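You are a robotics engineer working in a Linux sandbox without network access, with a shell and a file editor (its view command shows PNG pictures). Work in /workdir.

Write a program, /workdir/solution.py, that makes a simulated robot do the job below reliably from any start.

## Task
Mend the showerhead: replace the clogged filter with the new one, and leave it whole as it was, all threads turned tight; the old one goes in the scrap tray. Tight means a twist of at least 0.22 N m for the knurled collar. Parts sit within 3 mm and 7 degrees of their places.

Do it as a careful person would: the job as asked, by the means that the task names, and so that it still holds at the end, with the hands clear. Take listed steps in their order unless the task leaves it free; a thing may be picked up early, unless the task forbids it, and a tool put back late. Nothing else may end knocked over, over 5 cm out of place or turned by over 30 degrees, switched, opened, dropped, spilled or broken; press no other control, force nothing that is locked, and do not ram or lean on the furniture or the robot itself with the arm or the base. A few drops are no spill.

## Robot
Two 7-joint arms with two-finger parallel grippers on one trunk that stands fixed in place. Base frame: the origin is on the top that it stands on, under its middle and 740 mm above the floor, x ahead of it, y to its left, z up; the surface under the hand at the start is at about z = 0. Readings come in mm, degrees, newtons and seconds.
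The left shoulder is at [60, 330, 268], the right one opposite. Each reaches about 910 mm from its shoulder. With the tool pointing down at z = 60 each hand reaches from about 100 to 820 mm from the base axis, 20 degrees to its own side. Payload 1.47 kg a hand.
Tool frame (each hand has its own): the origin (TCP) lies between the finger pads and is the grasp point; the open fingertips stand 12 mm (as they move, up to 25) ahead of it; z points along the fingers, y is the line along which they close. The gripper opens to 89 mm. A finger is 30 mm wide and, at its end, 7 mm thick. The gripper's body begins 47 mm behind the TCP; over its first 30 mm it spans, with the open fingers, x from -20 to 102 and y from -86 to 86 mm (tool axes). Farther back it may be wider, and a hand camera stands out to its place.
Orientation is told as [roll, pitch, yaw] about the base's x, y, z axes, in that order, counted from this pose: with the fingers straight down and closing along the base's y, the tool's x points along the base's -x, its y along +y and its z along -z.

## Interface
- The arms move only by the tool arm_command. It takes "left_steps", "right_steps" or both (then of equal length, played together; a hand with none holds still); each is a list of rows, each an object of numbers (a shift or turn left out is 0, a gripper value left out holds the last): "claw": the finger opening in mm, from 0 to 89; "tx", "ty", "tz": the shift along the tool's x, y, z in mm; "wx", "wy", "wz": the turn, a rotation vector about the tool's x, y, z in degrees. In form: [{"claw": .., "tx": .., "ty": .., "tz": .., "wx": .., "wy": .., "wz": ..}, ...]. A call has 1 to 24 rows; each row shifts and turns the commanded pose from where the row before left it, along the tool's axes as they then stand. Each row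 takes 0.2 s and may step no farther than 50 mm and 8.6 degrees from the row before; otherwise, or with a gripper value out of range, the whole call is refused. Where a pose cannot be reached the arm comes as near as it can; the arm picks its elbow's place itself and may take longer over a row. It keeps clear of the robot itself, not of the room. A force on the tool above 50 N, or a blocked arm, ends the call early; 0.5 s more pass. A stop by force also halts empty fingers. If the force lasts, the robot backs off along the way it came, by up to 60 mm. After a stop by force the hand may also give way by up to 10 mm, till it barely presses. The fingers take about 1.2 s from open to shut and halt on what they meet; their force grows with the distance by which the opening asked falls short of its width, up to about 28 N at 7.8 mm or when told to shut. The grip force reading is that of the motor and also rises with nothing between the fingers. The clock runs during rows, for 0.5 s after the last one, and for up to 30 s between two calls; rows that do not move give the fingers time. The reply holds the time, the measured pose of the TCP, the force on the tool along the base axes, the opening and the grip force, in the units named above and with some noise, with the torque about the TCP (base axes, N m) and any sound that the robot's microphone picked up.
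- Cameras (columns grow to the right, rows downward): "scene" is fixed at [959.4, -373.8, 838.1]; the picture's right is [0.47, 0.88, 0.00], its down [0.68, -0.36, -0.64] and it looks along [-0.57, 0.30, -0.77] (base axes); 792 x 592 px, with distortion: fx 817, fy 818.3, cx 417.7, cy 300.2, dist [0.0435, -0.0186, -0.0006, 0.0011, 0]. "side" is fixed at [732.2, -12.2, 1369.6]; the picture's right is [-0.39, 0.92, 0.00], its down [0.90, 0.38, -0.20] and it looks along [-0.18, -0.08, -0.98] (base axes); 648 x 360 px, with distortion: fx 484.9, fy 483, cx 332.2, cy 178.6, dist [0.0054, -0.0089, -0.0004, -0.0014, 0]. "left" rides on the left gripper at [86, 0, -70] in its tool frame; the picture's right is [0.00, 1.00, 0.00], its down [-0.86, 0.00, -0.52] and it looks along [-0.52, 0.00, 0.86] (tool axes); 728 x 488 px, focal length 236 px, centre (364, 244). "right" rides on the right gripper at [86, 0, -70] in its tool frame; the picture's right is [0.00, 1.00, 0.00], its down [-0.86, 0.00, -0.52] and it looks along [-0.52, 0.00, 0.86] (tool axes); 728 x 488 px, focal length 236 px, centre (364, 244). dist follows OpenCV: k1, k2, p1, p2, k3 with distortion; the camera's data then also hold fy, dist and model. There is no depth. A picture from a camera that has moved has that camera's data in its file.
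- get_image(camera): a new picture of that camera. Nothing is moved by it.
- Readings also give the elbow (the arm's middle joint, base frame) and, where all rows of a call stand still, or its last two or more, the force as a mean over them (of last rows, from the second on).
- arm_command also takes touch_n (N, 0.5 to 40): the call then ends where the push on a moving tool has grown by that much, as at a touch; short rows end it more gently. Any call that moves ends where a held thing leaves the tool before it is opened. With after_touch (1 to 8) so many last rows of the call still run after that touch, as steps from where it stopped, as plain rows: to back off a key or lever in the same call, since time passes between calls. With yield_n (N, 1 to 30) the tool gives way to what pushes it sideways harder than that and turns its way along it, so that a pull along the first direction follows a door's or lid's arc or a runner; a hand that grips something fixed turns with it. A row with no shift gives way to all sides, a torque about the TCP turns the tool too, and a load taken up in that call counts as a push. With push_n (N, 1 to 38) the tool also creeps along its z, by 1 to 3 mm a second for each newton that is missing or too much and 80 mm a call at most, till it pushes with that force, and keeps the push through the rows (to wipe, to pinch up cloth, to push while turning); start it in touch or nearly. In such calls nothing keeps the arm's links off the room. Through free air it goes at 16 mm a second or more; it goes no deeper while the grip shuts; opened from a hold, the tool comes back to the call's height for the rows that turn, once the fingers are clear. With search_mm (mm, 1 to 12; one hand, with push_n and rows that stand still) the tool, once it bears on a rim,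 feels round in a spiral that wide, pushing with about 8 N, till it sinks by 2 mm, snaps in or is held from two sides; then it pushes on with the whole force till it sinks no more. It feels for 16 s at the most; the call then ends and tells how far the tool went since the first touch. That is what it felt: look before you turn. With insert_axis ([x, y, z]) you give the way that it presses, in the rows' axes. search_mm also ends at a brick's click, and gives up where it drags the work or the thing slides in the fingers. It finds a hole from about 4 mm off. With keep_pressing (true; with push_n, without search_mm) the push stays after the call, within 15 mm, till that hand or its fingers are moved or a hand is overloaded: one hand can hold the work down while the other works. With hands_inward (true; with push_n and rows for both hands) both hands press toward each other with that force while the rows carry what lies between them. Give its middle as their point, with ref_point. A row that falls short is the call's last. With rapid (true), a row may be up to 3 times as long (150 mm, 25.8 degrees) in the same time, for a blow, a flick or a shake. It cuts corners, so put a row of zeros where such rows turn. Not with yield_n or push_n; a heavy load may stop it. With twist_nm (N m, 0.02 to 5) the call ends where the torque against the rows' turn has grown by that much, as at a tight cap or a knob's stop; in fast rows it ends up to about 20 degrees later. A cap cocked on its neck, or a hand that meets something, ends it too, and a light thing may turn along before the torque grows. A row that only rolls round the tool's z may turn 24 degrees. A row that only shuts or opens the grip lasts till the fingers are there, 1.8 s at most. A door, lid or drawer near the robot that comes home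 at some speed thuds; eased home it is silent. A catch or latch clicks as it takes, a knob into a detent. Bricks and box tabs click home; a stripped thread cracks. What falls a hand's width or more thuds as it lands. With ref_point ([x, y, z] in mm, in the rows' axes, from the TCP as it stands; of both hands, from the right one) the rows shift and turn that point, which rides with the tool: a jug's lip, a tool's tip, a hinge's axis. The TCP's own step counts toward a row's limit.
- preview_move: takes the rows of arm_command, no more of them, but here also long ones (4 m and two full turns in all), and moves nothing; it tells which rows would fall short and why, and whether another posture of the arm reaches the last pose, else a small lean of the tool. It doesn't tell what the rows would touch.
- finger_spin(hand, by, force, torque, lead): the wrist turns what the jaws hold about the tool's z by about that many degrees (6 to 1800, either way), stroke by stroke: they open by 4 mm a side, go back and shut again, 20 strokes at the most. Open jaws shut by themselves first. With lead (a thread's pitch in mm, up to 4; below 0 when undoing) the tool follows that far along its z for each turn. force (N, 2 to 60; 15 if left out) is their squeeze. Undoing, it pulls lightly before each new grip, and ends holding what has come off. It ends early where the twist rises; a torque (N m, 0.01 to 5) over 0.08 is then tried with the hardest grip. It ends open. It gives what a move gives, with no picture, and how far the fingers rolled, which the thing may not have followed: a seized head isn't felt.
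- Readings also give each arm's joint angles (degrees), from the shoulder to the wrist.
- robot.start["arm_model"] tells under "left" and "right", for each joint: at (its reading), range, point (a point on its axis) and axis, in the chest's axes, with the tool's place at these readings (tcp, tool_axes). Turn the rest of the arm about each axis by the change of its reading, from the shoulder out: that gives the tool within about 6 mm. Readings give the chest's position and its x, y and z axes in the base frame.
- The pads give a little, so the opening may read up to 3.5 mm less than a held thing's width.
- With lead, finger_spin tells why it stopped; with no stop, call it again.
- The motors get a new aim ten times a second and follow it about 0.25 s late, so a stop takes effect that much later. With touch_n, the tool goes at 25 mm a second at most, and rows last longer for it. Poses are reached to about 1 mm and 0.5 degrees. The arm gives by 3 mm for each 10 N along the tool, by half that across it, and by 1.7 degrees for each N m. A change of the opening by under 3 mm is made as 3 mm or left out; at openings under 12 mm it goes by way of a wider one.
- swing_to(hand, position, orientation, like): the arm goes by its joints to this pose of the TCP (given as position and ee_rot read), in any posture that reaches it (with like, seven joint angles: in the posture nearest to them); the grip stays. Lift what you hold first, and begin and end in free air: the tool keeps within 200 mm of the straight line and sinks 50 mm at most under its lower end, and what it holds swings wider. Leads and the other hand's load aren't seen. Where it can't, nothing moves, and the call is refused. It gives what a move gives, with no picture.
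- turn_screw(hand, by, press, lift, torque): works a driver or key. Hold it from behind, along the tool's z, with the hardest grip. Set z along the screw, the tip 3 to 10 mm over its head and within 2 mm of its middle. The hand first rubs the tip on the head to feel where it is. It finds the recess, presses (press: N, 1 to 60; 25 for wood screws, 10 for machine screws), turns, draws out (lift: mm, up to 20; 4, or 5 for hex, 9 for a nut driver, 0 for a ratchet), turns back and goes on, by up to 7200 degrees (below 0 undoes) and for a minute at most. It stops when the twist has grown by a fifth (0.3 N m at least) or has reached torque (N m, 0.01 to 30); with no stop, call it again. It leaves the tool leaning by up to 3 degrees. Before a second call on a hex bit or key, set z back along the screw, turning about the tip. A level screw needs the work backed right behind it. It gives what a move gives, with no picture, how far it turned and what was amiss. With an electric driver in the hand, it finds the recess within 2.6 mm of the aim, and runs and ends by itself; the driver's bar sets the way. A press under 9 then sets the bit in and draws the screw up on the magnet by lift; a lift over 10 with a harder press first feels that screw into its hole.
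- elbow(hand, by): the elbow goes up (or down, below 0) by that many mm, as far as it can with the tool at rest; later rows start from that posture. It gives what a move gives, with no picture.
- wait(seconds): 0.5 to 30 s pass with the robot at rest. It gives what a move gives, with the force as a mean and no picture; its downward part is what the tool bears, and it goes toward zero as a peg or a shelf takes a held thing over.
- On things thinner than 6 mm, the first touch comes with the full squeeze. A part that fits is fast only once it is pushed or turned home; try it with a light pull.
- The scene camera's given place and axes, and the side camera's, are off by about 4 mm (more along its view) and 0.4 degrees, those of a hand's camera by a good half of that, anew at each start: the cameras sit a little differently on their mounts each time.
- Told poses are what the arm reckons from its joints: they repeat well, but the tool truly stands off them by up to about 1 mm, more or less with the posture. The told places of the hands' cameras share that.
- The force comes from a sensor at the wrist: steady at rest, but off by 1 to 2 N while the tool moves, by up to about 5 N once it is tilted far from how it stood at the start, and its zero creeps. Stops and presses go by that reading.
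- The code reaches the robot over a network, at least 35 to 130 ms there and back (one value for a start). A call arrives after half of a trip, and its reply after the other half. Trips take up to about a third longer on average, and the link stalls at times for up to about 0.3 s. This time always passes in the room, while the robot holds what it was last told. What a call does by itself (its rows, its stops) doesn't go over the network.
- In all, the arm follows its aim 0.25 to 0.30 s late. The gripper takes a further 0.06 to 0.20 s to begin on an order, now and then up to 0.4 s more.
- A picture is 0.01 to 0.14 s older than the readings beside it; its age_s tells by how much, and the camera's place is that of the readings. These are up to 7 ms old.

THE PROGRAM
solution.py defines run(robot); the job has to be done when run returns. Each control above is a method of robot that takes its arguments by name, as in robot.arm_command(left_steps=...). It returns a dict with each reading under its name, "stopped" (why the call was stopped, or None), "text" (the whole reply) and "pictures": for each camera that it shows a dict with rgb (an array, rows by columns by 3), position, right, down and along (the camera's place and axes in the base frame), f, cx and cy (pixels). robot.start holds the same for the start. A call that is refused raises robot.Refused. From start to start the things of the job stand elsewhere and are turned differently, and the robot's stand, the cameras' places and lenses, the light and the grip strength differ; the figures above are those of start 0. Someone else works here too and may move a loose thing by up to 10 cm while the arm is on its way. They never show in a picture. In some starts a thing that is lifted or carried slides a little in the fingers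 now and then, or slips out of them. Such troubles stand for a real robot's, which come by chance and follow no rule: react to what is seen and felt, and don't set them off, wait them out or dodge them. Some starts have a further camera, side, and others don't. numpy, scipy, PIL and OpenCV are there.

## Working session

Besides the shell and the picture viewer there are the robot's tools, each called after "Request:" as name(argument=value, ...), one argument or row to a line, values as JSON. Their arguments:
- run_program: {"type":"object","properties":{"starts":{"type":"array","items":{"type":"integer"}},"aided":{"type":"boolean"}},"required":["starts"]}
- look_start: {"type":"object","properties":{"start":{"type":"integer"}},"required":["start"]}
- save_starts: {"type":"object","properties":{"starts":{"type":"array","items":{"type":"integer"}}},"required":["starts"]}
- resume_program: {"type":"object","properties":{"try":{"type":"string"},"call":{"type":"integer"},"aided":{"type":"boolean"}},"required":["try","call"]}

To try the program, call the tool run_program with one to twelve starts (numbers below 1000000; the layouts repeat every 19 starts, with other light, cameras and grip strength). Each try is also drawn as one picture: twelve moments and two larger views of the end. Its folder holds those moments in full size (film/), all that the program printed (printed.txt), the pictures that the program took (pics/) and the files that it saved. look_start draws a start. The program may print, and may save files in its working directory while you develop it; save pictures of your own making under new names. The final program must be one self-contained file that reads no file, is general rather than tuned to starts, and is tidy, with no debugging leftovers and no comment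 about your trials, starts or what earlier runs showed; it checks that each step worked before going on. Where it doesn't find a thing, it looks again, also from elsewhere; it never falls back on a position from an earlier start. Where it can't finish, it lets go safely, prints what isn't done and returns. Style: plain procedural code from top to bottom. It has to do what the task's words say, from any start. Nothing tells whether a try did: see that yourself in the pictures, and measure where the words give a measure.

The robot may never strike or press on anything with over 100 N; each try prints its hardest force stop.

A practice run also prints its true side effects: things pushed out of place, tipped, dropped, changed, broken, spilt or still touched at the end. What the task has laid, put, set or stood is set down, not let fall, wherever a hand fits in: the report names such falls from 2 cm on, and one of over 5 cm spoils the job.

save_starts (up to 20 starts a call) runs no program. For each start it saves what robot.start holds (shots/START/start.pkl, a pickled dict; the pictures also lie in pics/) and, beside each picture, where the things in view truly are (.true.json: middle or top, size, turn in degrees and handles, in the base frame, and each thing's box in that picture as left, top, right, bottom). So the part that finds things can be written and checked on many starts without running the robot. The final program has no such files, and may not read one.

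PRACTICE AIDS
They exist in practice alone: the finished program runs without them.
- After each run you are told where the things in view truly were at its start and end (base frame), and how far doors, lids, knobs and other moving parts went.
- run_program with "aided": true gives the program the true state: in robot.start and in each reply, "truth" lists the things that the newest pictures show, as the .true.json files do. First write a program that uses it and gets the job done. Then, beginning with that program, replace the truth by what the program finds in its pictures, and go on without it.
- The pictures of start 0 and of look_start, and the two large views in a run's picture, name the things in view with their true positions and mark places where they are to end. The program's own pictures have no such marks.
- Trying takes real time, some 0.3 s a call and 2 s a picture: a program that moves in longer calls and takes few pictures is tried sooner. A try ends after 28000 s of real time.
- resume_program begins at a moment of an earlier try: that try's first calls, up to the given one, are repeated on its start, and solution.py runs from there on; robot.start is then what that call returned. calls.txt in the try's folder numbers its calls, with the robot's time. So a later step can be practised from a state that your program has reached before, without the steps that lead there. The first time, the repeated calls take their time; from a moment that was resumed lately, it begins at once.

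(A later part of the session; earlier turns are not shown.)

```bash
cd /workdir; cat tmp/src/40_move.py tmp/src/50_find.py
```

```text
# ---------------------------------------------------------------- moving the arms

def tool_pose(hand):
    """The measured pose, with its yaw counted on from the one last asked for."""
    pose = np.array([*job.reading[hand + "_position"], *job.reading[hand + "_ee_rot"]], float)
    if hand in job.aim:
        pose[5] = job.aim[hand][5] + wrapped(pose[5] - job.aim[hand][5])
    return pose


def part_pose(name):
    """A part's middle and axis in the base frame, also while it is held."""
    part = job.parts[name]
    if part.where != "hand":
        return part.centre, part.axis
    pose = tool_pose(part.hand)
    return pose[:3] + tool_axes(pose) @ part.centre, tool_axes(pose) @ part.axis


def held_by(hand):
    return next((name for name, part in job.parts.items() if part.where == "hand" and part.hand == hand), None)


def leave(name, where):
    """Notes that a part is no longer in the hand."""
    part = job.parts[name]
    part.centre, part.axis = part_pose(name)
    part.where, part.misses, part.searches = where, [], 0


def lose(name, why):
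    """Gives a part up for lost, so that it is looked for anew, and raises Trouble."""
    part = job.parts[name]
    part.where, part.misses = "lost", part.misses + [part.centre]
    raise Trouble(f"the {name} {why}")


def call(control, **arguments):
    try:
        reply = getattr(job.robot, control)(**arguments)
    except job.robot.Refused as refusal:
        raise Trouble(f"the robot refused a call: {refusal}")
    if control != "preview_move":
        job.reading.update((key, value) for key, value in reply.items() if key.startswith(("left_", "right_")))
    return reply


def rows_along(poses):
    """Rows from pose to pose. Shifts count in tenths of a millimetre, so each row makes up for the one before it."""
    rows, place = [], poses[0][:3]
    for a, b in zip(poses, poses[1:]):
        axes = tool_axes(a)
        shift = np.round((b[:3] - place) @ axes, 1)
        place = place + axes @ shift
        step = [*shift, *Rotation.from_matrix(axes.T @ tool_axes(b)).as_rotvec(degrees=True)]
        rows.append(dict(zip(("tx", "ty", "tz", "wx", "wy", "wz"), map(float, step))))
    return rows


def check_hold(hand):
    """Raises Trouble if the part that the hand held has left it; low down, the jaws may have shut on another one."""
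    name, pose = held_by(hand), tool_pose(hand)
    if name and job.reading[hand + "_width"] < job.parts[name].width - 6:
        call("wait", seconds=2)
        width = job.parts[name].width = job.reading[hand + "_width"]
        if width < 4 or lowest_finger(pose, width) < clear_height(pose) - 12:
            leave(name, "lost")
            set_jaws(hand, opening_for(name))
            lose(name, "slipped out of the fingers")


def move(hand, *corners, claw=None, step=40, **options):
    """Sets the jaws, then goes in straight lines through the corners. True if a touch or twist, as asked, ended it."""
    corners = np.array([job.aim[hand], *corners], float)
    corners[:, 5] = np.unwrap(corners[:, 5], period=360)
    poses = np.vstack([corners[0], between(corners, step, 8.2)])
    for first in range(0, len(poses) - 1, 23):
        path = poses[first:first + 24]
        rows = ([{"claw": float(claw)}] if claw and not first else []) + rows_along(path)
        reply = call("arm_command", **{hand + "_steps": rows}, **options)
        stopped, short = reply["stopped"] or "", any("out of reach" in key for key in reply)
        job.aim[hand] = path[-1]
        if "row's line" in stopped:
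            line = np.vstack([path[0], between(path, 0.2, 0.2)])
            job.aim[hand] = line[np.argmin(np.linalg.norm(line - tool_pose(hand), axis=1))]
        elif stopped or short:
            job.aim[hand] = tool_pose(hand)
        check_hold(hand)
        if "was asked" in stopped or "amount asked" in stopped:
            return True
        if stopped or short:
            raise Trouble(f"the {hand} arm was held up: {stopped or 'out of reach'}")
    return False


def set_jaws(hand, opening):
    call("arm_command", **{hand + "_steps": [{"claw": float(opening)}]})
    return job.reading[hand + "_width"]


def raise_elbow(hand):
    """Puts the elbow up, where the routes take it to be, if it has strayed."""
    if np.linalg.norm(job.reading[hand + "_elbow"] - arm_model(hand, job.aim[hand][None])[0][0, 0, :3]) > 70:
        call("elbow", hand=hand, by=200)
        job.aim[hand] = tool_pose(hand)
        check_hold(hand)


def objection(hand, route):
    """What the robot has against a route, if anything."""
    dense = np.vstack([route[0], between(route, 10, 4)])
    some = dense[np.unique(np.linspace(0, len(dense) - 1, 25).round().astype(int))]
    text = call("preview_move", **{hand + "_steps": rows_along(some)})["text"]
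    return "" if "every row is in reach" in text else text


def follow(hand, route):
    """Takes a route through free air, with a short halt at each corner."""
    corners = [route[0]] + [b for a, b in zip(route, route[1:]) if abs(b - a).max() > 0.01]
    step = 25 if held_by(hand) else 40
    move(hand, *between(np.repeat(corners, 2, axis=0), step - 0.1, 8)[len(corners) > 1:], step=step)
    job.aim[hand] = job.aim[hand] + 0.4 * (tool_pose(hand) - job.aim[hand])


def lookouts(hand, target):
    """Poses high over the table with the hand's camera toward a point, and what speaks against each."""
    places = spread(SHOULDER[hand] * [1, 1, 0], 650, 50)
    places = places[map_at(job.inside, places) > -40]
    poses = np.vstack([poses_at(places + z * UP, 0, bearing(target - places)) for z in (340, 420)])
    costs = pose_costs(hand, poses, 89) + np.linalg.norm(poses[:, :3] - job.aim[hand][:3], axis=1) / 150
    costs += np.clip(360 - np.linalg.norm((poses[:, :3] - SHOULDER[hand])[:, :2], axis=1), 0, None) / 25
    costs += np.clip(60 - np.sign(SHOULDER[hand][1]) * poses[:, 1], 0, None) / 25
    return poses[costs < BLOCKED], costs[costs < BLOCKED]


def make_way(hand, path):
    """Takes the idle hand away from a path of the other one, if there is a way."""
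    raise_elbow(hand)
    poses, costs = lookouts(hand, job.head if job.head is not None else path[-1][:3])
    gaps = arm_gaps(OTHER[hand], path, poses)
    costs = costs + np.clip(200 - gaps, 0, None) / 20 + BLOCKED * (gaps < 30)
    for _ in range(6):
        if costs.min(initial=BLOCKED) < BLOCKED:
            pose = poses[costs.argmin()]
            for route in plan_routes(hand, pose, job.reading[hand + "_width"], mind_other=True)[:2]:
                if not objection(hand, route):
                    return follow(hand, route)
            costs += 20 * (np.linalg.norm((poses - pose)[:, :2], axis=1) < 120)


def travel(hand, goal, then=None):
    """Takes the hand to a pose in free air by a clear route; the other arm makes way, also for the pose after it."""
    raise_elbow(hand)
    name, load, then = held_by(hand), None, goal if then is None else then
    if name:
        load = job.parts[name].centre + body_points(name, job.parts[name].axis)
    for route in plan_routes(hand, goal, job.reading[hand + "_width"], load)[:4]:
        onward = route + [np.r_[then[:5], route[-1][5]]]
        path, against = between(onward, 50, 25), objection(hand, onward)
        if "other arm" in against or arm_gaps(hand, path, job.aim[OTHER[hand]])[0] < 20:
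            make_way(OTHER[hand], path)
            against = objection(hand, onward)
        if not against:
            follow(hand, route)
            return raise_elbow(hand)
    job.unreached[hand].append(then)
    raise Trouble(f"the {hand} hand finds no way to {goal.round()}")


def look_toward(hand, target):
    """Takes the hand to a high place from which its camera sees a point well; it stays put if there is none."""
    poses, costs = lookouts(hand, target)
    costs += abs(np.linalg.norm((poses[:, :3] - target)[:, :2], axis=1) - 180) / 40
    costs += np.clip(60 - arm_gaps(OTHER[hand], job.aim[OTHER[hand]], poses), 0, None) / 10
    for i in np.argsort(costs)[:3]:
        try:
            return travel(hand, poses[i])
        except Trouble:
            continue


def rise(hand):
    """Takes the hand straight up until it and what it holds are clear of the parts."""
    pose = job.aim[hand]
    lowest = lowest_finger(pose, job.reading[hand + "_width"])
    if held_by(hand):
        centre, axis = part_pose(held_by(hand))
        lowest = min(lowest, centre[2] - support(held_by(hand), axis))
    if lowest < clear_height(pose):
        move(hand, raised(pose, clear_height(pose) - lowest), step=15)


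# ---------------------------------------------------------------- finding things

def look_around(subject=None):
    views = [look(camera, subject) for camera in job.cameras]
    map_table(views)
    return views


def somewhere(near, reach):
    """A point of the table, picked by chance."""
    places = spread(near * [1, 1, 0], reach, reach / 5)
    return places[np.argmax((map_at(job.inside, places) > 60) + job.dice.random(len(places)))]


def survey(start):
    """Finds the showerhead, the tray and the leaflet, from as many places as it takes."""
    first = [make_view(camera, picture) for camera, picture in start["pictures"].items()]
    map_table(first)
    job.head, job.leaflet = find_head(first), find_leaflet(first)
    map_obstacles()
    for attempt in range(6):
        for hand, shoulder in SHOULDER.items():
            look_toward(hand, somewhere(shoulder * [6, 0.5, 0], 350) if attempt else shoulder * [2, 0.3, 0])
        views = first + look_around()
        job.head, job.tray, job.leaflet = find_head(views), find_tray(views), find_leaflet(views)
        map_obstacles()
        if job.head is not None and job.tray is not None:
            for name in ("collar", "face", "disc", "old filter"):
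                job.parts[name].centre = seat_of(name)
            return
    raise GiveUp(f"the {'showerhead' if job.head is None else 'scrap tray'} was not found")


def seat_of(name):
    return job.head + (job.collar_height if name == "collar" else SHAPES[name].seat) * UP


def floor_at(point):
    """What a part at this point would lie on: (its name, its height)."""
    along, across = in_axes_of(job.tray, point)
    if abs(along) < 63 and abs(across) < 48:
        return "tray", TRAY_FLOOR
    return "table", PLATE_TOP * (np.linalg.norm((point - job.head)[:2]) < 58)


def tilted(tilts, count):
    return [np.cos(np.radians(t)) * UP + np.sin(np.radians(t)) * h for t in tilts for h in ring(1, 0, count)]


def resting_poses(name, point, reach, step, axes=None):
    """Guesses (centres, axis) for a part on the floor near a point: standing, upside down or lying."""
    axes = axes or [UP] + [-UP] * (name != "disc") + tilted([96 if name == "face" else 90], 16)
    floor = point * [1, 1, 0] + floor_at(point)[1] * UP
    return [(spread(floor + support(name, axis) * UP, reach, step), axis) for axis in axes]


def sight(name, hand, reach, least=0.3):
    """Measures a part in a close picture, as at rest or else as lying crooked; it is lost if it scores below least.

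    A small reach only refines its pose.
    """
    part, view = job.parts[name], close_look(hand, name)
    view.wary = least > 0.3
    if part.where == "head":
        guesses = [(spread(seat_of(name), 3, 0.75), UP)]
        places = np.vstack([spread(seat_of(name) + z * UP, 9, 3) for z in np.arange(0, 135 - SHAPES[name].seat, 4)])
        crooked = [(places, axis) for axis in [UP] + tilted([15, 30], 8)]
    elif reach > 8:
        guesses = resting_poses(name, part.centre, reach, 2)
        crooked = resting_poses(name, part.centre, reach, 3, tilted([18, 40, 70, 110, 160], 10))
    else:
        guesses, crooked = [(spread(part.centre, reach, 1), way * part.axis) for way in (1, -1)], []
    score, centre, axis = best_fit(view, name, guesses, (3, 3, 0.4, 1, 1, 6), near=None if crooked else part.centre)
    if crooked and score < (0.8 if part.where == "head" else 0.7):
        other = best_fit(view, name, crooked + guesses, (4, 4, 4, 8, 8, 8))
        if other[0] > max(score + 0.1, 0.4):
            score, centre, axis = other
    if score < least:
        if crooked:
            lose(name, "is not where it was expected")
        return
    part.centre, part.axis = centre, -axis if name == "disc" and axis[2] < 0 else axis
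    if part.where != "head":
        part.where = floor_at(centre)[0]


def likely_places(view, name, near, count):
    """The places of the table where this picture shows most of a part's colour, those near a point first."""
    shape = SHAPES[name]
    cue = cv2.GaussianBlur(top_view([view], shape.colour, 0.6 * shape.height, (250, 0), 950)[1], (0, 0), 10 / CELL)
    cue *= (job.inside > 0) & (stand_heights() < 60)
    if near is not None:
        cue /= 1 + (np.linalg.norm(job.cells - near[:2], axis=-1) / 350) ** 2
    peaks = (cue >= grown(cue, 28)) & (cue > 0.03)
    return [np.r_[place, 0] for place in job.cells[peaks][np.argsort(-cue[peaks])[:count]]]


def spot_part(name, views, near):
    """The place where the pictures together show a part best: (score, centre, axis)."""
    part, found = job.parts[name], [(0, None, None)]
    for view in views:
        for place in likely_places(view, name, near, 5):
            guesses = resting_poses(name, place, 21, 3)
            scores = [part_scores(view, name, centres, axis, 6) for centres, axis in guesses]
            best = np.argmax([s.max() for s in scores])
            centre, axis = guesses[best][0][scores[best].argmax()], guesses[best][1]
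            if scores[best].max() > 0.2:
                axis = -axis if name == "collar" and axis[2] < -0.9 else axis
                misses = sum(np.linalg.norm(centre - miss) < 20 for miss in part.misses)
                each = [part_scores(other, name, spread(centre, 12, 2), axis).max() for other in views
                        if in_sight(other, spread(centre, 10, 10))[1].mean() > 0.7]
                found.append((sum(each) / (len(each) + 0.5) * 0.7 ** misses, centre, axis))
    return max(found, key=lambda item: item[0])


def inspect(name, least):
    """Whether a part shows, to a hand that goes close above it, at the place where it is taken to be."""
    part, yaws, options = job.parts[name], np.arange(0, 360, 20), []
    for hand in [job.hand] if part.where == "head" else SHOULDER:
        for ahead, up in ((0, 25), (0, 80), (60, 50)):
            poses = poses_at(part.centre + ahead * heading(yaws), 0, yaws)
            poses[:, 2] = clear_height(poses) + up
            costs = pose_costs(hand, poses, 76) + (ahead + up) / 10 + 2 * (hand != job.hand)
            costs += abs(wrapped(yaws - job.aim[hand][5] - 100 * (part.searches - 1))) / 60
            if part.where != "head" and clear_height(part.centre) > 100:
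                costs += abs(wrapped(yaws - bearing(job.head - part.centre))) / 30
            options.append((costs.min(), hand, poses[costs.argmin()]))
    _, hand, pose = min(options, key=lambda option: option[0])
    try:
        set_jaws(hand, 76)
        travel(hand, pose)
        sight(name, hand, 24, least)
    except Trouble:
        part.where = "lost"
    return part.where != "lost"


def search(name):
    """Looks for a lost part, on the showerhead and on the table, from new places each time, until it shows."""
    part = job.parts[name]
    near = part.misses[0] if part.misses else None
    while part.searches < 12:
        attempt, part.searches = part.searches, part.searches + 1
        if attempt % 4 < 2 and part.misses and np.linalg.norm((near - job.head)[:2]) < 150:
            part.where, part.centre, part.axis = "head", seat_of(name), UP
            if inspect(name, 0.6 if name == "collar" and attempt % 4 == 0 else 0.42):
                return
        for hand in SHOULDER if attempt else ():
            look_toward(hand, somewhere(job.head if near is None else near, 60 * attempt))
        score, centre, axis = spot_part(name, look_around(name), near)
        if score > (0.3 if attempt < 3 else 0.22):
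            part.where, part.centre, part.axis = floor_at(centre)[0], centre, axis
            if not part.misses or inspect(name, 0.45 if attempt < 6 else 0.35):
                return map_obstacles()
    raise GiveUp(f"the {name} was not found")


def check_grip(name, view):
    """Measures how a part sits in the fingers, where it may have slid or turned. False if it does not show there."""
    part = job.parts[name]
    centre, axis, across = view.tcp + view.tool @ part.centre, view.tool @ part.axis, view.tool[:, 1]
    ray = unit(centre - view.eye)
    places = np.vstack([spread(centre - drop * UP, 1, 0.5, view.tool.T[:2]) for drop in np.arange(-2, 12, 0.7)])
    sunk = best_fit(view, name, [(places, axis)], (1, 2, 3, 0.1, 0.1, 0.1), view.tool, centre)
    places = centre + np.outer(np.arange(-16, 16.1, 0.8), np.cross(ray, across))
    places = np.vstack([places + depth * ray for depth in range(-15, 16, 3)])
    axes = Rotation.from_rotvec(np.outer(np.arange(-48, 49, 4), across), degrees=True).apply(axis)
    turned = best_fit(view, name, [(places, a) for a in axes], (3, 2, 3, 0.1, 5, 0.1), view.tool, centre)
    score, centre, axis = turned if turned[0] > sunk[0] + 0.04 else sunk
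    if score > 0.35:
        part.centre, part.axis = (centre - view.tcp) @ view.tool, squared_up(name, axis @ view.tool)
    return score > 0.35


def calibrate():
    """Measures the showerhead's axis from several sides, and with it where the working hand's camera truly sits."""
    hand, terms, measured, views = job.hand, [], [], []
    set_jaws(hand, 76)
    for z, yaw in [(160, job.view_yaws[0])] + [(120, yaw) for yaw in np.linspace(*job.view_yaws, 4)]:
        pose = poses_at(job.head + z * UP, 0, yaw)[0]
        if not views:
            travel(hand, pose)
        elif move(hand, raised(pose, job.aim[hand][2] - z), pose, step=10, touch_n=8):
            raise Trouble("the fingers met something at the showerhead")
        views.append(close_look(hand, "face"))
        guesses = [(spread(seat_of("face"), 18, 1.5), UP)]
        score, centre, _ = best_fit(views[-1], "face", guesses, (4, 4, 4, 0.1, 0.1, 0.1))
        if score < 0.35:
            raise Trouble("the spray face does not show from close by")
        terms.append(np.c_[np.eye(3)[:, :2], -views[-1].tool])
        measured.append(centre - SHAPES["face"].seat * UP)
        job.head = centre * [1, 1, 0]
    x, y, *error = np.linalg.lstsq(np.vstack(terms[1:]), np.concatenate(measured[1:]), rcond=None)[0]
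    job.head, job.mount[hand] = np.array([x, y, 0]), (job.mount[hand][0] + error, job.mount[hand][1])
    for name, part in job.parts.items():
        if part.where == "head":
            part.centre = seat_of(name)
    rise(hand)
    map_table(views)
    map_obstacles()
```

```bash
cd /workdir; cat tmp/src/60_carry.py tmp/src/70_job.py
```

```text
# ---------------------------------------------------------------- picking up and putting down

def grip_width(name):
    """A part's width between the pads: across its axis, or along it if it is taken by its ends."""
    return SHAPES[name].height if job.parts[name].by_ends else SHAPES[name].width


def opening_for(name):
    return grip_width(name) + 19


def squared_up(name, axis):
    """A part's axis, in the tool's axes, as the shut jaws set it."""
    return unit(axis * ([0, 1, 0] if job.parts[name].by_ends else [1, 0, 1]))


def way_down_costs(hand, poses, name, where):
    """What speaks against going straight down to each pose with the jaws open for a part."""
    width = opening_for(name)
    above = raised(poses, np.maximum(clear_height(poses) - lowest_finger(poses, width), 75))
    costs = np.maximum(pose_costs(hand, poses, width, (name, where)), pose_costs(hand, above, width))
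    for pose in job.unreached[hand]:
        alike = np.exp(-(wrapped(poses[:, 5] - pose[5]) / 60) ** 2 - ((poses[:, 4] - pose[4]) / 15) ** 2)
        costs += (np.linalg.norm((poses - pose)[:, :2], axis=1) < 60) * (5 + 15 * alike)
    whim = job.doubt * (1 + np.cos(np.radians(poses[:, 5] + 7 * poses[:, 4] + 97 * job.doubt)))
    return costs + abs(poses[:, 4]) / 6 + whim


def grasp_poses(name, pitches, yaws):
    """Poses in which the jaws take a part; one that leans or lies decides the yaw."""
    part, width = job.parts[name], grip_width(name)
    if abs(part.axis[2]) < 0.97:
        yaws = yaws + wrapped(2 * (bearing(part.axis) + 90 * part.by_ends - yaws)) / 2
    poses = poses_at(part.centre, pitches, yaws)
    standing = abs(part.axis[2]) > 0.7
    corner = -15 * np.clip(poses[:, 4] / 45, -1, 1) * standing
    anchor = np.c_[corner, 0 * corner, 0 * corner + fingertip(width) - (0 if standing else 9)]
    poses[:, :3] -= (tool_axes(poses) @ anchor[..., None])[..., 0]
    lowest, floor = lowest_finger(poses, width), part.centre[2] - support(name, part.axis)
    poses[:, 2] += np.maximum(part.centre[2] + SHAPES[name].grip if standing else lowest, floor + 1) - lowest
    return poses


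def setting_poses(name, centre, axis, floors, pitch, yaws):
    """Poses in which a part, held at (centre, axis) in the tool's axes, just reaches points of a floor."""
    poses = poses_at(np.repeat(floors, len(yaws), axis=0), pitch, np.tile(yaws, len(floors)))
    axes = tool_axes(poses)
    poses[:, :3] += support(name, axes[0] @ axis) * UP - axes @ centre
    return poses


def upright_pitch(axis):
    """The pitch at which a part whose axis lies so in the tool's axes stands upright."""
    return np.degrees(np.arctan2(axis[0], -axis[2]))


def free_spots(name, next_hand):
    """Free places on the mat near the showerhead that a hand reaches well, and what speaks against each."""
    taken = (height_map(3, (name,)) > 0) | (job.inside < 40) | (grown(job.mat.astype(np.uint8), 8) == 0)
    places = spread(job.head, 360, 24)
    room = CELL * map_at(cv2.distanceTransform(1 - taken.astype(np.uint8), cv2.DIST_L2, 5), places)
    away = np.linalg.norm(places - job.head, axis=1)
    reach = np.linalg.norm((places - SHOULDER[next_hand])[:, :2], axis=1)
    costs = away / 50 + np.clip(75 - room, 0, None) / 6 + np.clip(abs(reach - 460) - 180, 0, None) / 5
    costs[(room < 45) | (away < 115)] = BLOCKED
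    for spoiled in job.spoiled:
        costs[np.linalg.norm((places - spoiled)[:, :2], axis=1) < 70] = BLOCKED
    best = np.argsort(costs)[:30]
    return places[best], costs[best]


def choose_setting(name, hand, centre, axis, goal, yaw):
    """Where and how best to put down a held part: at its goal or, to take it anew, on the table. (cost, where, pose)"""
    upright, yaws = upright_pitch(axis), yaw + np.arange(-180, 180, 20)
    options = []
    if goal == "head" and hand == job.hand and abs(upright) < 32:
        options.append((0, "head", upright, [seat_of(name) - SHAPES[name].height / 2 * UP], [0]))
    if goal == "tray":
        floors = job.tray * [1, 1, 0] + TRAY_FLOOR * UP + np.outer([0, -20, 20], heading(job.tray[2]))
        options += [(min(abs(pitch - upright) / 3, 12), "tray", pitch, floors, [0, 3, 3])
                    for pitch in (upright, 0, -20, -40, 20, 40) if -50 < pitch < 68]
    for tilt, regrasps in ((0, 0), (90, 1), (-90, 1), (180, 2)):
        if -50 < wrapped(upright + tilt) < 68:
            options.append((60 * (regrasps + (goal != "table")), "table", wrapped(upright + tilt), None, None))
    if job.parts[name].by_ends:
        upright, options = 0, [(0, "table", 0, None, None)]
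    best = (BLOCKED, None, None)
    for penalty, where, pitch, floors, floor_costs in sorted(options, key=lambda option: option[0]):
        if penalty >= best[0]:
            break
        if where == "table":
            floors, floor_costs = free_spots(name, OTHER[hand] if goal == "tray" else job.hand)
        poses = setting_poses(name, centre, axis, floors, pitch, yaws)
        poses[:, 2] += np.maximum(floors[0][2] + 0.5 - lowest_finger(poses, grip_width(name)), 0)
        costs = way_down_costs(hand, poses, name, where)
        costs += penalty + np.repeat(floor_costs, len(yaws)) + abs(poses[:, 5] - yaw) / 40
        tilt, middles = wrapped(pitch - upright), np.repeat(floors, len(yaws), axis=0) + 40 * UP
        if where == "table" and 45 < abs(tilt) < 135:
            again = [poses_at(middles, lean, poses[:, 5] + 180 * (lean * tilt < 0)) for lean in (45, -35)]
            costs += np.minimum(*(way_down_costs(hand, grasps, name, where) for grasps in again)).clip(0, 100)
        if costs.min() < best[0]:
            best = costs.min(), where, poses[costs.argmin()]
    return best


def choose_grasp(name, goal, hands):
    """The grasp from which a part best gets on toward its goal: (cost, hand, pose)."""
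    part, options = job.parts[name], []
    for hand in hands:
        for pitch in (0, 15, -15, 30, -30, 45, -40, 55):
            poses = grasp_poses(name, pitch, part.yaw + np.arange(-180, 180, 15))
            costs = way_down_costs(hand, poses, name, part.where) + 2 * (hand != job.hand)
            edge_on = abs(tool_axes(poses) @ unit(job.mount[hand][0] - 15 * UP) @ part.axis) < 0.4
            costs += abs(wrapped(poses[:, 5] - part.yaw)) / 40 + 12 * edge_on * ("filter" not in name)
            sides = np.sign(np.round(heading(poses[:, 5]) @ part.axis / 0.4))
            for side in np.unique(sides):
                i = np.argmin(costs + BLOCKED * (sides != side))
                options.append((costs[i], hand, poses[i]))
    best = (BLOCKED, None, None)
    for cost, hand, pose in sorted(options, key=lambda option: option[0]):
        if cost >= best[0]:
            break
        axes = tool_axes(pose)
        cost += choose_setting(name, hand, (part.centre - pose[:3]) @ axes, part.axis @ axes, goal, pose[5])[0]
        if cost < best[0]:
            best = cost, hand, pose
    return best


def confirm(name, hand, reach):
    """Measures a part anew, and raises Trouble if it lies too differently for the grasp that was chosen."""
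    part = job.parts[name]
    centre, axis = part.centre, part.axis
    sight(name, hand, reach)
    if np.linalg.norm(part.centre - centre) > 15 or angle_between(part.axis, axis) > 25:
        raise Trouble(f"the {name} lies otherwise than was thought")


def pick(name, goal):
    """Takes a part: looks at it from above, goes down around it, looks again, shuts the jaws and lifts it.

    A part that lies where the hand has no room across it is taken by its ends, only to be laid somewhere else.
    """
    part = job.parts[name]
    part.by_ends = False
    _, hand, pose = choose_grasp(name, goal, [job.hand] if part.where == "head" else SHOULDER)
    if hand is None and abs(part.axis[2]) < 0.4:
        part.by_ends = True
        _, hand, pose = choose_grasp(name, goal, SHOULDER)
    opening = opening_for(name)
    if hand is None:
        map_table([look(camera) for camera in job.cameras])
        map_obstacles()
        lose(name, "cannot be taken where it seems to be")
    set_jaws(hand, opening)
    travel(hand, raised(pose, max(clear_height(pose) - lowest_finger(pose, opening), 40)), pose)
    confirm(name, hand, 24)
    for _ in range(3):
        pose = grasp_poses(name, pose[4], pose[5:])[0]
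        if job.aim[hand][2] > pose[2] + 20:
            move(hand, raised(pose, job.aim[hand][2] - pose[2]))
        if move(hand, pose, step=5, touch_n=5):
            if job.aim[hand][2] > pose[2] + 3:
                raise Trouble(f"the fingers met something on the way to the {name}")
            move(hand, raised(job.aim[hand], 1))
        if part.where != "head":
            confirm(name, hand, 8)
        if np.linalg.norm((grasp_poses(name, pose[4], pose[5:])[0] - tool_pose(hand))[:2]) < 2.5:
            break
    else:
        raise Trouble(f"the {name} does not stay between the jaws")
    pose = tool_pose(hand)
    centre, axis = (part.centre - pose[:3]) @ tool_axes(pose), part.axis @ tool_axes(pose)
    width = set_jaws(hand, 0)
    if not -4 < width - grip_width(name) < 7:
        set_jaws(hand, opening)
        lose(name, "was not between the jaws")
    part.where, part.hand, part.width, part.yaw = "hand", hand, width, pose[5]
    part.centre, part.axis = centre * [1, 0, 1], squared_up(name, axis)
    rise(hand)


def let_go(name, where):
    """Opens the jaws, looks whether the part has stayed, and takes the hand up."""
    part = job.parts[name]
    leave(name, where)
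    part.yaw = job.aim[part.hand][5]
    set_jaws(part.hand, opening_for(name))
    sight(name, part.hand, 24)
    rise(part.hand)


def hover(name, pose, offsets=((0, 0),)):
    """Takes a held part to a clear height over a pose, at the first of some offsets (ahead, up) that has room."""
    part = job.parts[name]
    bottom = pose[2] + (tool_axes(pose) @ part.centre)[2] - support(name, tool_axes(pose) @ part.axis)
    above = raised(pose, clear_height(pose) - min(bottom, lowest_finger(pose, part.width)))
    poses = np.array([above + np.r_[ahead * heading(pose[5]) + up * UP, 0, 0, 0] for ahead, up in offsets])
    travel(part.hand, poses[np.argmin(pose_costs(part.hand, poses, part.width) + 3 * np.arange(len(poses)))], pose)


def set_down(name, where, pose):
    """Lowers a held part onto the table or into the tray until it touches, if the place is as it was thought to be."""
    part = job.parts[name]
    hand, centre, axis = part.hand, part.centre, part.axis
    floor = (pose[:3] + tool_axes(pose) @ centre) * [1, 1, 0] + (where == "tray") * TRAY_FLOOR * UP
    hover(name, pose)
    view = close_look(hand, name)
    check_grip(name, view)
    if where == "tray":
        tray = find_tray([view] + [look(camera) for camera in job.cameras if camera not in SHOULDER], job.tray, 144)
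        if tray is not None and np.linalg.norm((tray - job.tray)[:2]) > 12:
            job.tray = tray
            raise Trouble("the scrap tray has been moved")
    else:
        hide_things(view, None)
        pixels, seen = in_sight(view, spread(floor, 32, 4))
        if ((sample(colour_map(view, "mat"), pixels) < 0.15) & seen).mean() > 0.15:
            job.spoiled.append(floor)
            raise Trouble("something lies on the place")
    if np.linalg.norm(part.centre - centre) > 4 or angle_between(part.axis, axis) > 5:
        raise Trouble(f"the {name} has slid in the fingers")
    move(hand, raised(pose, 25), step=20)
    move(hand, raised(pose, -10), step=2.5, touch_n=4)
    if job.aim[hand][2] > pose[2] + 12:
        job.spoiled.append(floor)
        raise Trouble(f"the {name} met something on the way down")
    let_go(name, where)


def insert(name, pose):
    """Lowers a held part into the showerhead, centred on the part below it, until it is felt to be on its seat."""
    part, hand, shape = job.parts[name], job.hand, SHAPES[name]
    below, seat = (None, *STACK)[STACK.index(name)], seat_of(name)[2]
    for shift in np.outer([0, 0, 2, -2], heading(pose[5])):
        hover(name, pose, ((45, 0), (25, 30), (0, 70)))
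        if not check_grip(name, close_look(hand, name)):
            break
        if abs(upright_pitch(part.axis) - pose[4]) > 8:
            raise Trouble(f"the {name} has turned in the fingers")
        if below:
            sight(below, hand, 0)
            if not has_arrived(below, "head"):
                raise Trouble(f"the {below} does not sit in its place")
        mouth = job.parts[below].centre if below else job.head
        floors = [place * [1, 1, 0] + shift + (z - shape.height / 2) * UP
                  for place, z in ((mouth, shape.entry + 5), (job.head, seat - 4))]
        above, home = setting_poses(name, part.centre, part.axis, floors, upright_pitch(part.axis), pose[5:])
        move(hand, raised(above, max(job.aim[hand][2] - above[2], 0)), above, step=10)
        move(hand, raised(above, -12), home, step=2, touch_n=5)
        if part_pose(name)[0][2] < seat + 2.5:
            return let_go(name, "head")
        rise(hand)
    bring(name, "table")
    raise Trouble(f"the {name} did not go in")


def has_arrived(name, goal):
    part = job.parts[name]
    if part.where == goal == "head":
        return np.linalg.norm(part.centre - seat_of(name)) < 3.5 and angle_between(part.axis, UP) < 7
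    return part.where == goal


def bring(name, goal):
    """Gets a part to the "table", the "tray" or the "head", by way of the table if it must be taken anew."""
    part = job.parts[name]
    for _ in range(5):
        if part.where == "lost":
            search(name)
        if has_arrived(name, goal):
            return
        if name == "collar" and part.where == "head" and part.centre[2] < THREAD_START + 9:
            unscrew()
        elif part.where != "hand":
            pick(name, goal)
        _, where, pose = choose_setting(name, part.hand, part.centre, part.axis, goal, part.yaw)
        if where is None:
            raise Trouble(f"there is no room to put down the {name}")
        if where == "head":
            insert(name, pose)
        else:
            set_down(name, where, pose)
    raise Trouble(f"the {name} does not get to the {goal}")


# ---------------------------------------------------------------- the collar's thread

def turning_pose(yaw, lower=0.0):
    shape = SHAPES["collar"]
    return poses_at(job.head + (job.collar_height + shape.grip + fingertip(shape.width) - lower) * UP, 0, yaw)[0]


def choose_hand():
    """Picks the hand that works at the showerhead, and the yaws between which it has room to turn the collar."""
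    yaws, options = np.arange(0, 360, 10), []
    for hand in SHOULDER:
        job.hand = hand
        poses = np.array([turning_pose(yaw) for yaw in yaws])
        above = np.maximum(*(pose_costs(hand, raised(poses, z), 76, ("head",)) for z in (27, 65)))
        costs = np.maximum(pose_costs(hand, poses, STROKE_OPENING, ("head",)), above)
        errands = sum(min(choose_grasp(name, goal, hands)[0], 80)
                      for name, goal, hands in (("old filter", "tray", [hand]), ("new filter", "head", SHOULDER)))
        cramped = job.wall is not None and job.wall[3] - SHOULDER[hand] @ job.wall[:3] < 200
        costs += abs(wrapped(yaws - bearing(SHOULDER[hand] - job.head))) / 200 + 2 * cramped
        for stroke, penalty in ((120, 0), (90, 4), (60, 10), (40, 20)):
            for i, yaw in enumerate(yaws):
                window = np.roll(costs, -i)[:stroke // 10 + 1]
                options.append((window.max() + window.mean() + penalty + errands / 5, hand, yaw, stroke, above))
    cost, job.hand, yaw, stroke, above = min(options, key=lambda option: option[0])
    if cost >= BLOCKED:
        look_toward(job.hand, job.head)
        look_around()
        map_obstacles()
        raise Trouble("neither hand has room to turn the collar")
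    job.yaws = np.array([yaw, yaw + stroke], float)
    job.view_yaws = [end + way * 10 * np.cumprod(above[(int(end) // 10 + way * np.arange(1, 7)) % 36] < 2.5).sum()
                     for end, way in zip(job.yaws, (-1, 1))]
    for part in job.parts.values():
        part.yaw = job.yaws.mean()


def reach_collar(yaw):
    pose = turning_pose(yaw)
    set_jaws(job.hand, STROKE_OPENING)
    travel(job.hand, raised(pose, 55), pose)
    if move(job.hand, pose, step=5, touch_n=6):
        raise Trouble("the fingers met something on the way to the collar")


def grip_collar(yaw):
    """Opens the jaws around the collar, turns them to a yaw and shuts them. Gives the twist read while they are open."""
    move(job.hand, turning_pose(yaw), claw=STROKE_OPENING)
    rest = job.reading[job.hand + "_torque"][2]
    if abs(set_jaws(job.hand, 0) - SHAPES["collar"].width) > 4:
        lose("collar", "was not between the jaws")
    return rest


def unscrew():
    """Undoes the collar stroke by stroke until a light pull lifts it, and keeps it in the hand."""
    (low, high), hand, collar = job.yaws, job.hand, job.parts["collar"]
    rise_per_stroke = THREAD_PITCH * (high - low) / 360
    reach_collar(low)
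    for _ in range(int(2600 / (high - low))):
        grip_collar(low)
        job.collar_height = min(job.collar_height + rise_per_stroke, THREAD_START)
        move(hand, turning_pose(high))
        if job.collar_height > THREAD_START - 1 and not move(hand, turning_pose(high, -10), step=2, touch_n=5):
            shape = SHAPES["collar"]
            collar.where, collar.hand, collar.width, collar.yaw, collar.by_ends = "hand", hand, shape.width, high, False
            collar.centre, collar.axis = (fingertip(shape.width) + shape.grip) * UP, -UP
            job.collar_height = THREAD_START
            return check_hold(hand)
    raise Trouble("the collar does not come off")


def screw_on():
    """Turns the collar down until the twist rises, then tightens it in small steps, reading the twist after each."""
    (low, high), hand = job.yaws, job.hand
    reach_collar(high)
    for _ in range(int(1900 / (high - low))):
        grip_collar(high)
        end = turning_pose(low, 1 + THREAD_PITCH * (high - low) / 360)
        stopped = move(hand, turning_pose(high, 1), end, twist_nm=0.28)
        descent = THREAD_PITCH * wrapped(high - job.aim[hand][5]) / 360
        job.collar_height = max(job.collar_height - descent, SHAPES["collar"].seat)
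        job.parts["collar"].centre = seat_of("collar")
        if stopped:
            break
    rest, twists = grip_collar(high), [0, 0]
    for yaw in np.arange(high - 3, low, -3):
        move(hand, turning_pose(yaw))
        twists.append(abs(job.reading[hand + "_torque"][2] - rest))
        if min(twists[-2:]) > TIGHT:
            break
    set_jaws(hand, STROKE_OPENING)
    rise(hand)
    return sorted(twists)[-2]


def collar_is_down():
    """Whether the collar has made all the turns of its thread, or else is seen where it sat at first."""
    seat = SHAPES["collar"].seat
    places = job.head + np.outer(np.arange(seat - 3, THREAD_START + 3, 0.5), UP)
    score, centre, _ = best_fit(close_look(job.hand, "collar"), "collar", [(places, UP)], (0.5, 0.5, 3, 1, 1, 1))
    return job.collar_height < seat + 1 or score > 0.35 and centre[2] < seat + 2


def put_together():
    """Puts the parts in from the bottom up, and tightens the collar. Those above a part that is amiss go aside first."""
    for i, name in enumerate(STACK):
        if not has_arrived(name, "head"):
            for upper in STACK[:i:-1]:
                if job.parts[upper].where in ("hand", "head"):
                    bring(upper, "table")
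            bring(name, "head")
    twist = screw_on()
    if twist < 0.3 or not collar_is_down():
        unscrew()
        raise Trouble("the collar did not get tight on its seat")
    print(f"The collar is tightened with {twist:.2f} N m.")


# ---------------------------------------------------------------- the job

def begin(robot, start):
    vars(job).clear()
    job.robot, job.reading, job.dice, job.doubt = robot, dict(start), np.random.default_rng(0), 0
    job.hand = job.head = job.tray = job.leaflet = job.wall = None
    job.collar_height = SHAPES["collar"].seat
    job.parts = {name: SimpleNamespace(where="head", centre=None, axis=UP, yaw=0, by_ends=False, misses=[], searches=0)
                 for name in SHAPES}
    job.parts["new filter"].where = "lost"
    job.cells, job.mat, job.spoiled = cell_centres(), np.zeros((CELLS, CELLS), bool), []
    job.cameras, job.aim, job.mount, job.unreached = list(start["pictures"]), {}, {}, {"left": [], "right": []}
    for hand in SHOULDER:
        pose, picture = tool_pose(hand), start["pictures"][hand]
        axes = np.array([picture["right"], picture["down"], picture["along"]])
        job.mount[hand] = (picture["position"] - pose[:3]) @ tool_axes(pose), axes @ tool_axes(pose)
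        job.aim[hand] = pose


def get_clear():
    """Opens empty jaws that are shut on something, and takes both hands up from the parts."""
    for hand in SHOULDER:
        if not held_by(hand) and job.reading[hand + "_finger_force"] > 8 and job.reading[hand + "_width"] > 4:
            set_jaws(hand, min(job.reading[hand + "_width"] + 12, 89))
        if job.head is not None:
            rise(hand)


def persist(tries, step, *arguments):
    """Does a step, and after any trouble gets clear and does it again, each time less bound to its first choices."""
    for attempt in range(tries):
        job.doubt = attempt / 2
        try:
            if attempt:
                get_clear()
            return step(*arguments)
        except Trouble as trouble:
            print(f"Trouble: {trouble}.")
            reason = trouble
    raise GiveUp(reason)


def withdraw():
    """Sets down what a hand still holds, and takes both hands high up."""
    for hand in SHOULDER:
        name = held_by(hand)
        try:
            if name:
                persist(3, bring, name, "table")
        except GiveUp:
            if held_by(hand):
                leave(name, "lost")
                move(hand, raised(job.aim[hand], -job.aim[hand][2]), step=5, touch_n=4)
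                set_jaws(hand, opening_for(name))
    persist(3, get_clear)
    for hand in SHOULDER:
        if job.aim[hand][2] < 280:
            look_toward(hand, job.head)


def run(robot):
    begin(robot, robot.start)
    steps = [("finding the showerhead and the tray", 1, survey, robot.start),
             ("finding the new filter", 3, search, "new filter"),
             ("choosing a hand", 4, choose_hand),
             ("measuring the showerhead", 3, calibrate),
             ("taking the collar off", 15, bring, "collar", "table"),
             ("taking the spray face off", 15, bring, "face", "table"),
             ("taking the diffuser disc off", 15, bring, "disc", "table"),
             ("putting the clogged filter in the scrap tray", 15, bring, "old filter", "tray"),
             ("putting the showerhead together with the new filter", 40, put_together)]
    try:
        while steps:
            persist(*steps[0][1:])
            steps.pop(0)
    except GiveUp as reason:
        print(f"Stopped, as {reason}. Not done: {'; '.join(step[0] for step in steps)}.")
    try:
        withdraw()
    except (Trouble, GiveUp) as reason:
        print(f"The hands are not clear: {reason}.")
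    if not steps:
        print("The new filter is in, the showerhead is whole and tight, and the clogged filter is in the scrap tray.")
```

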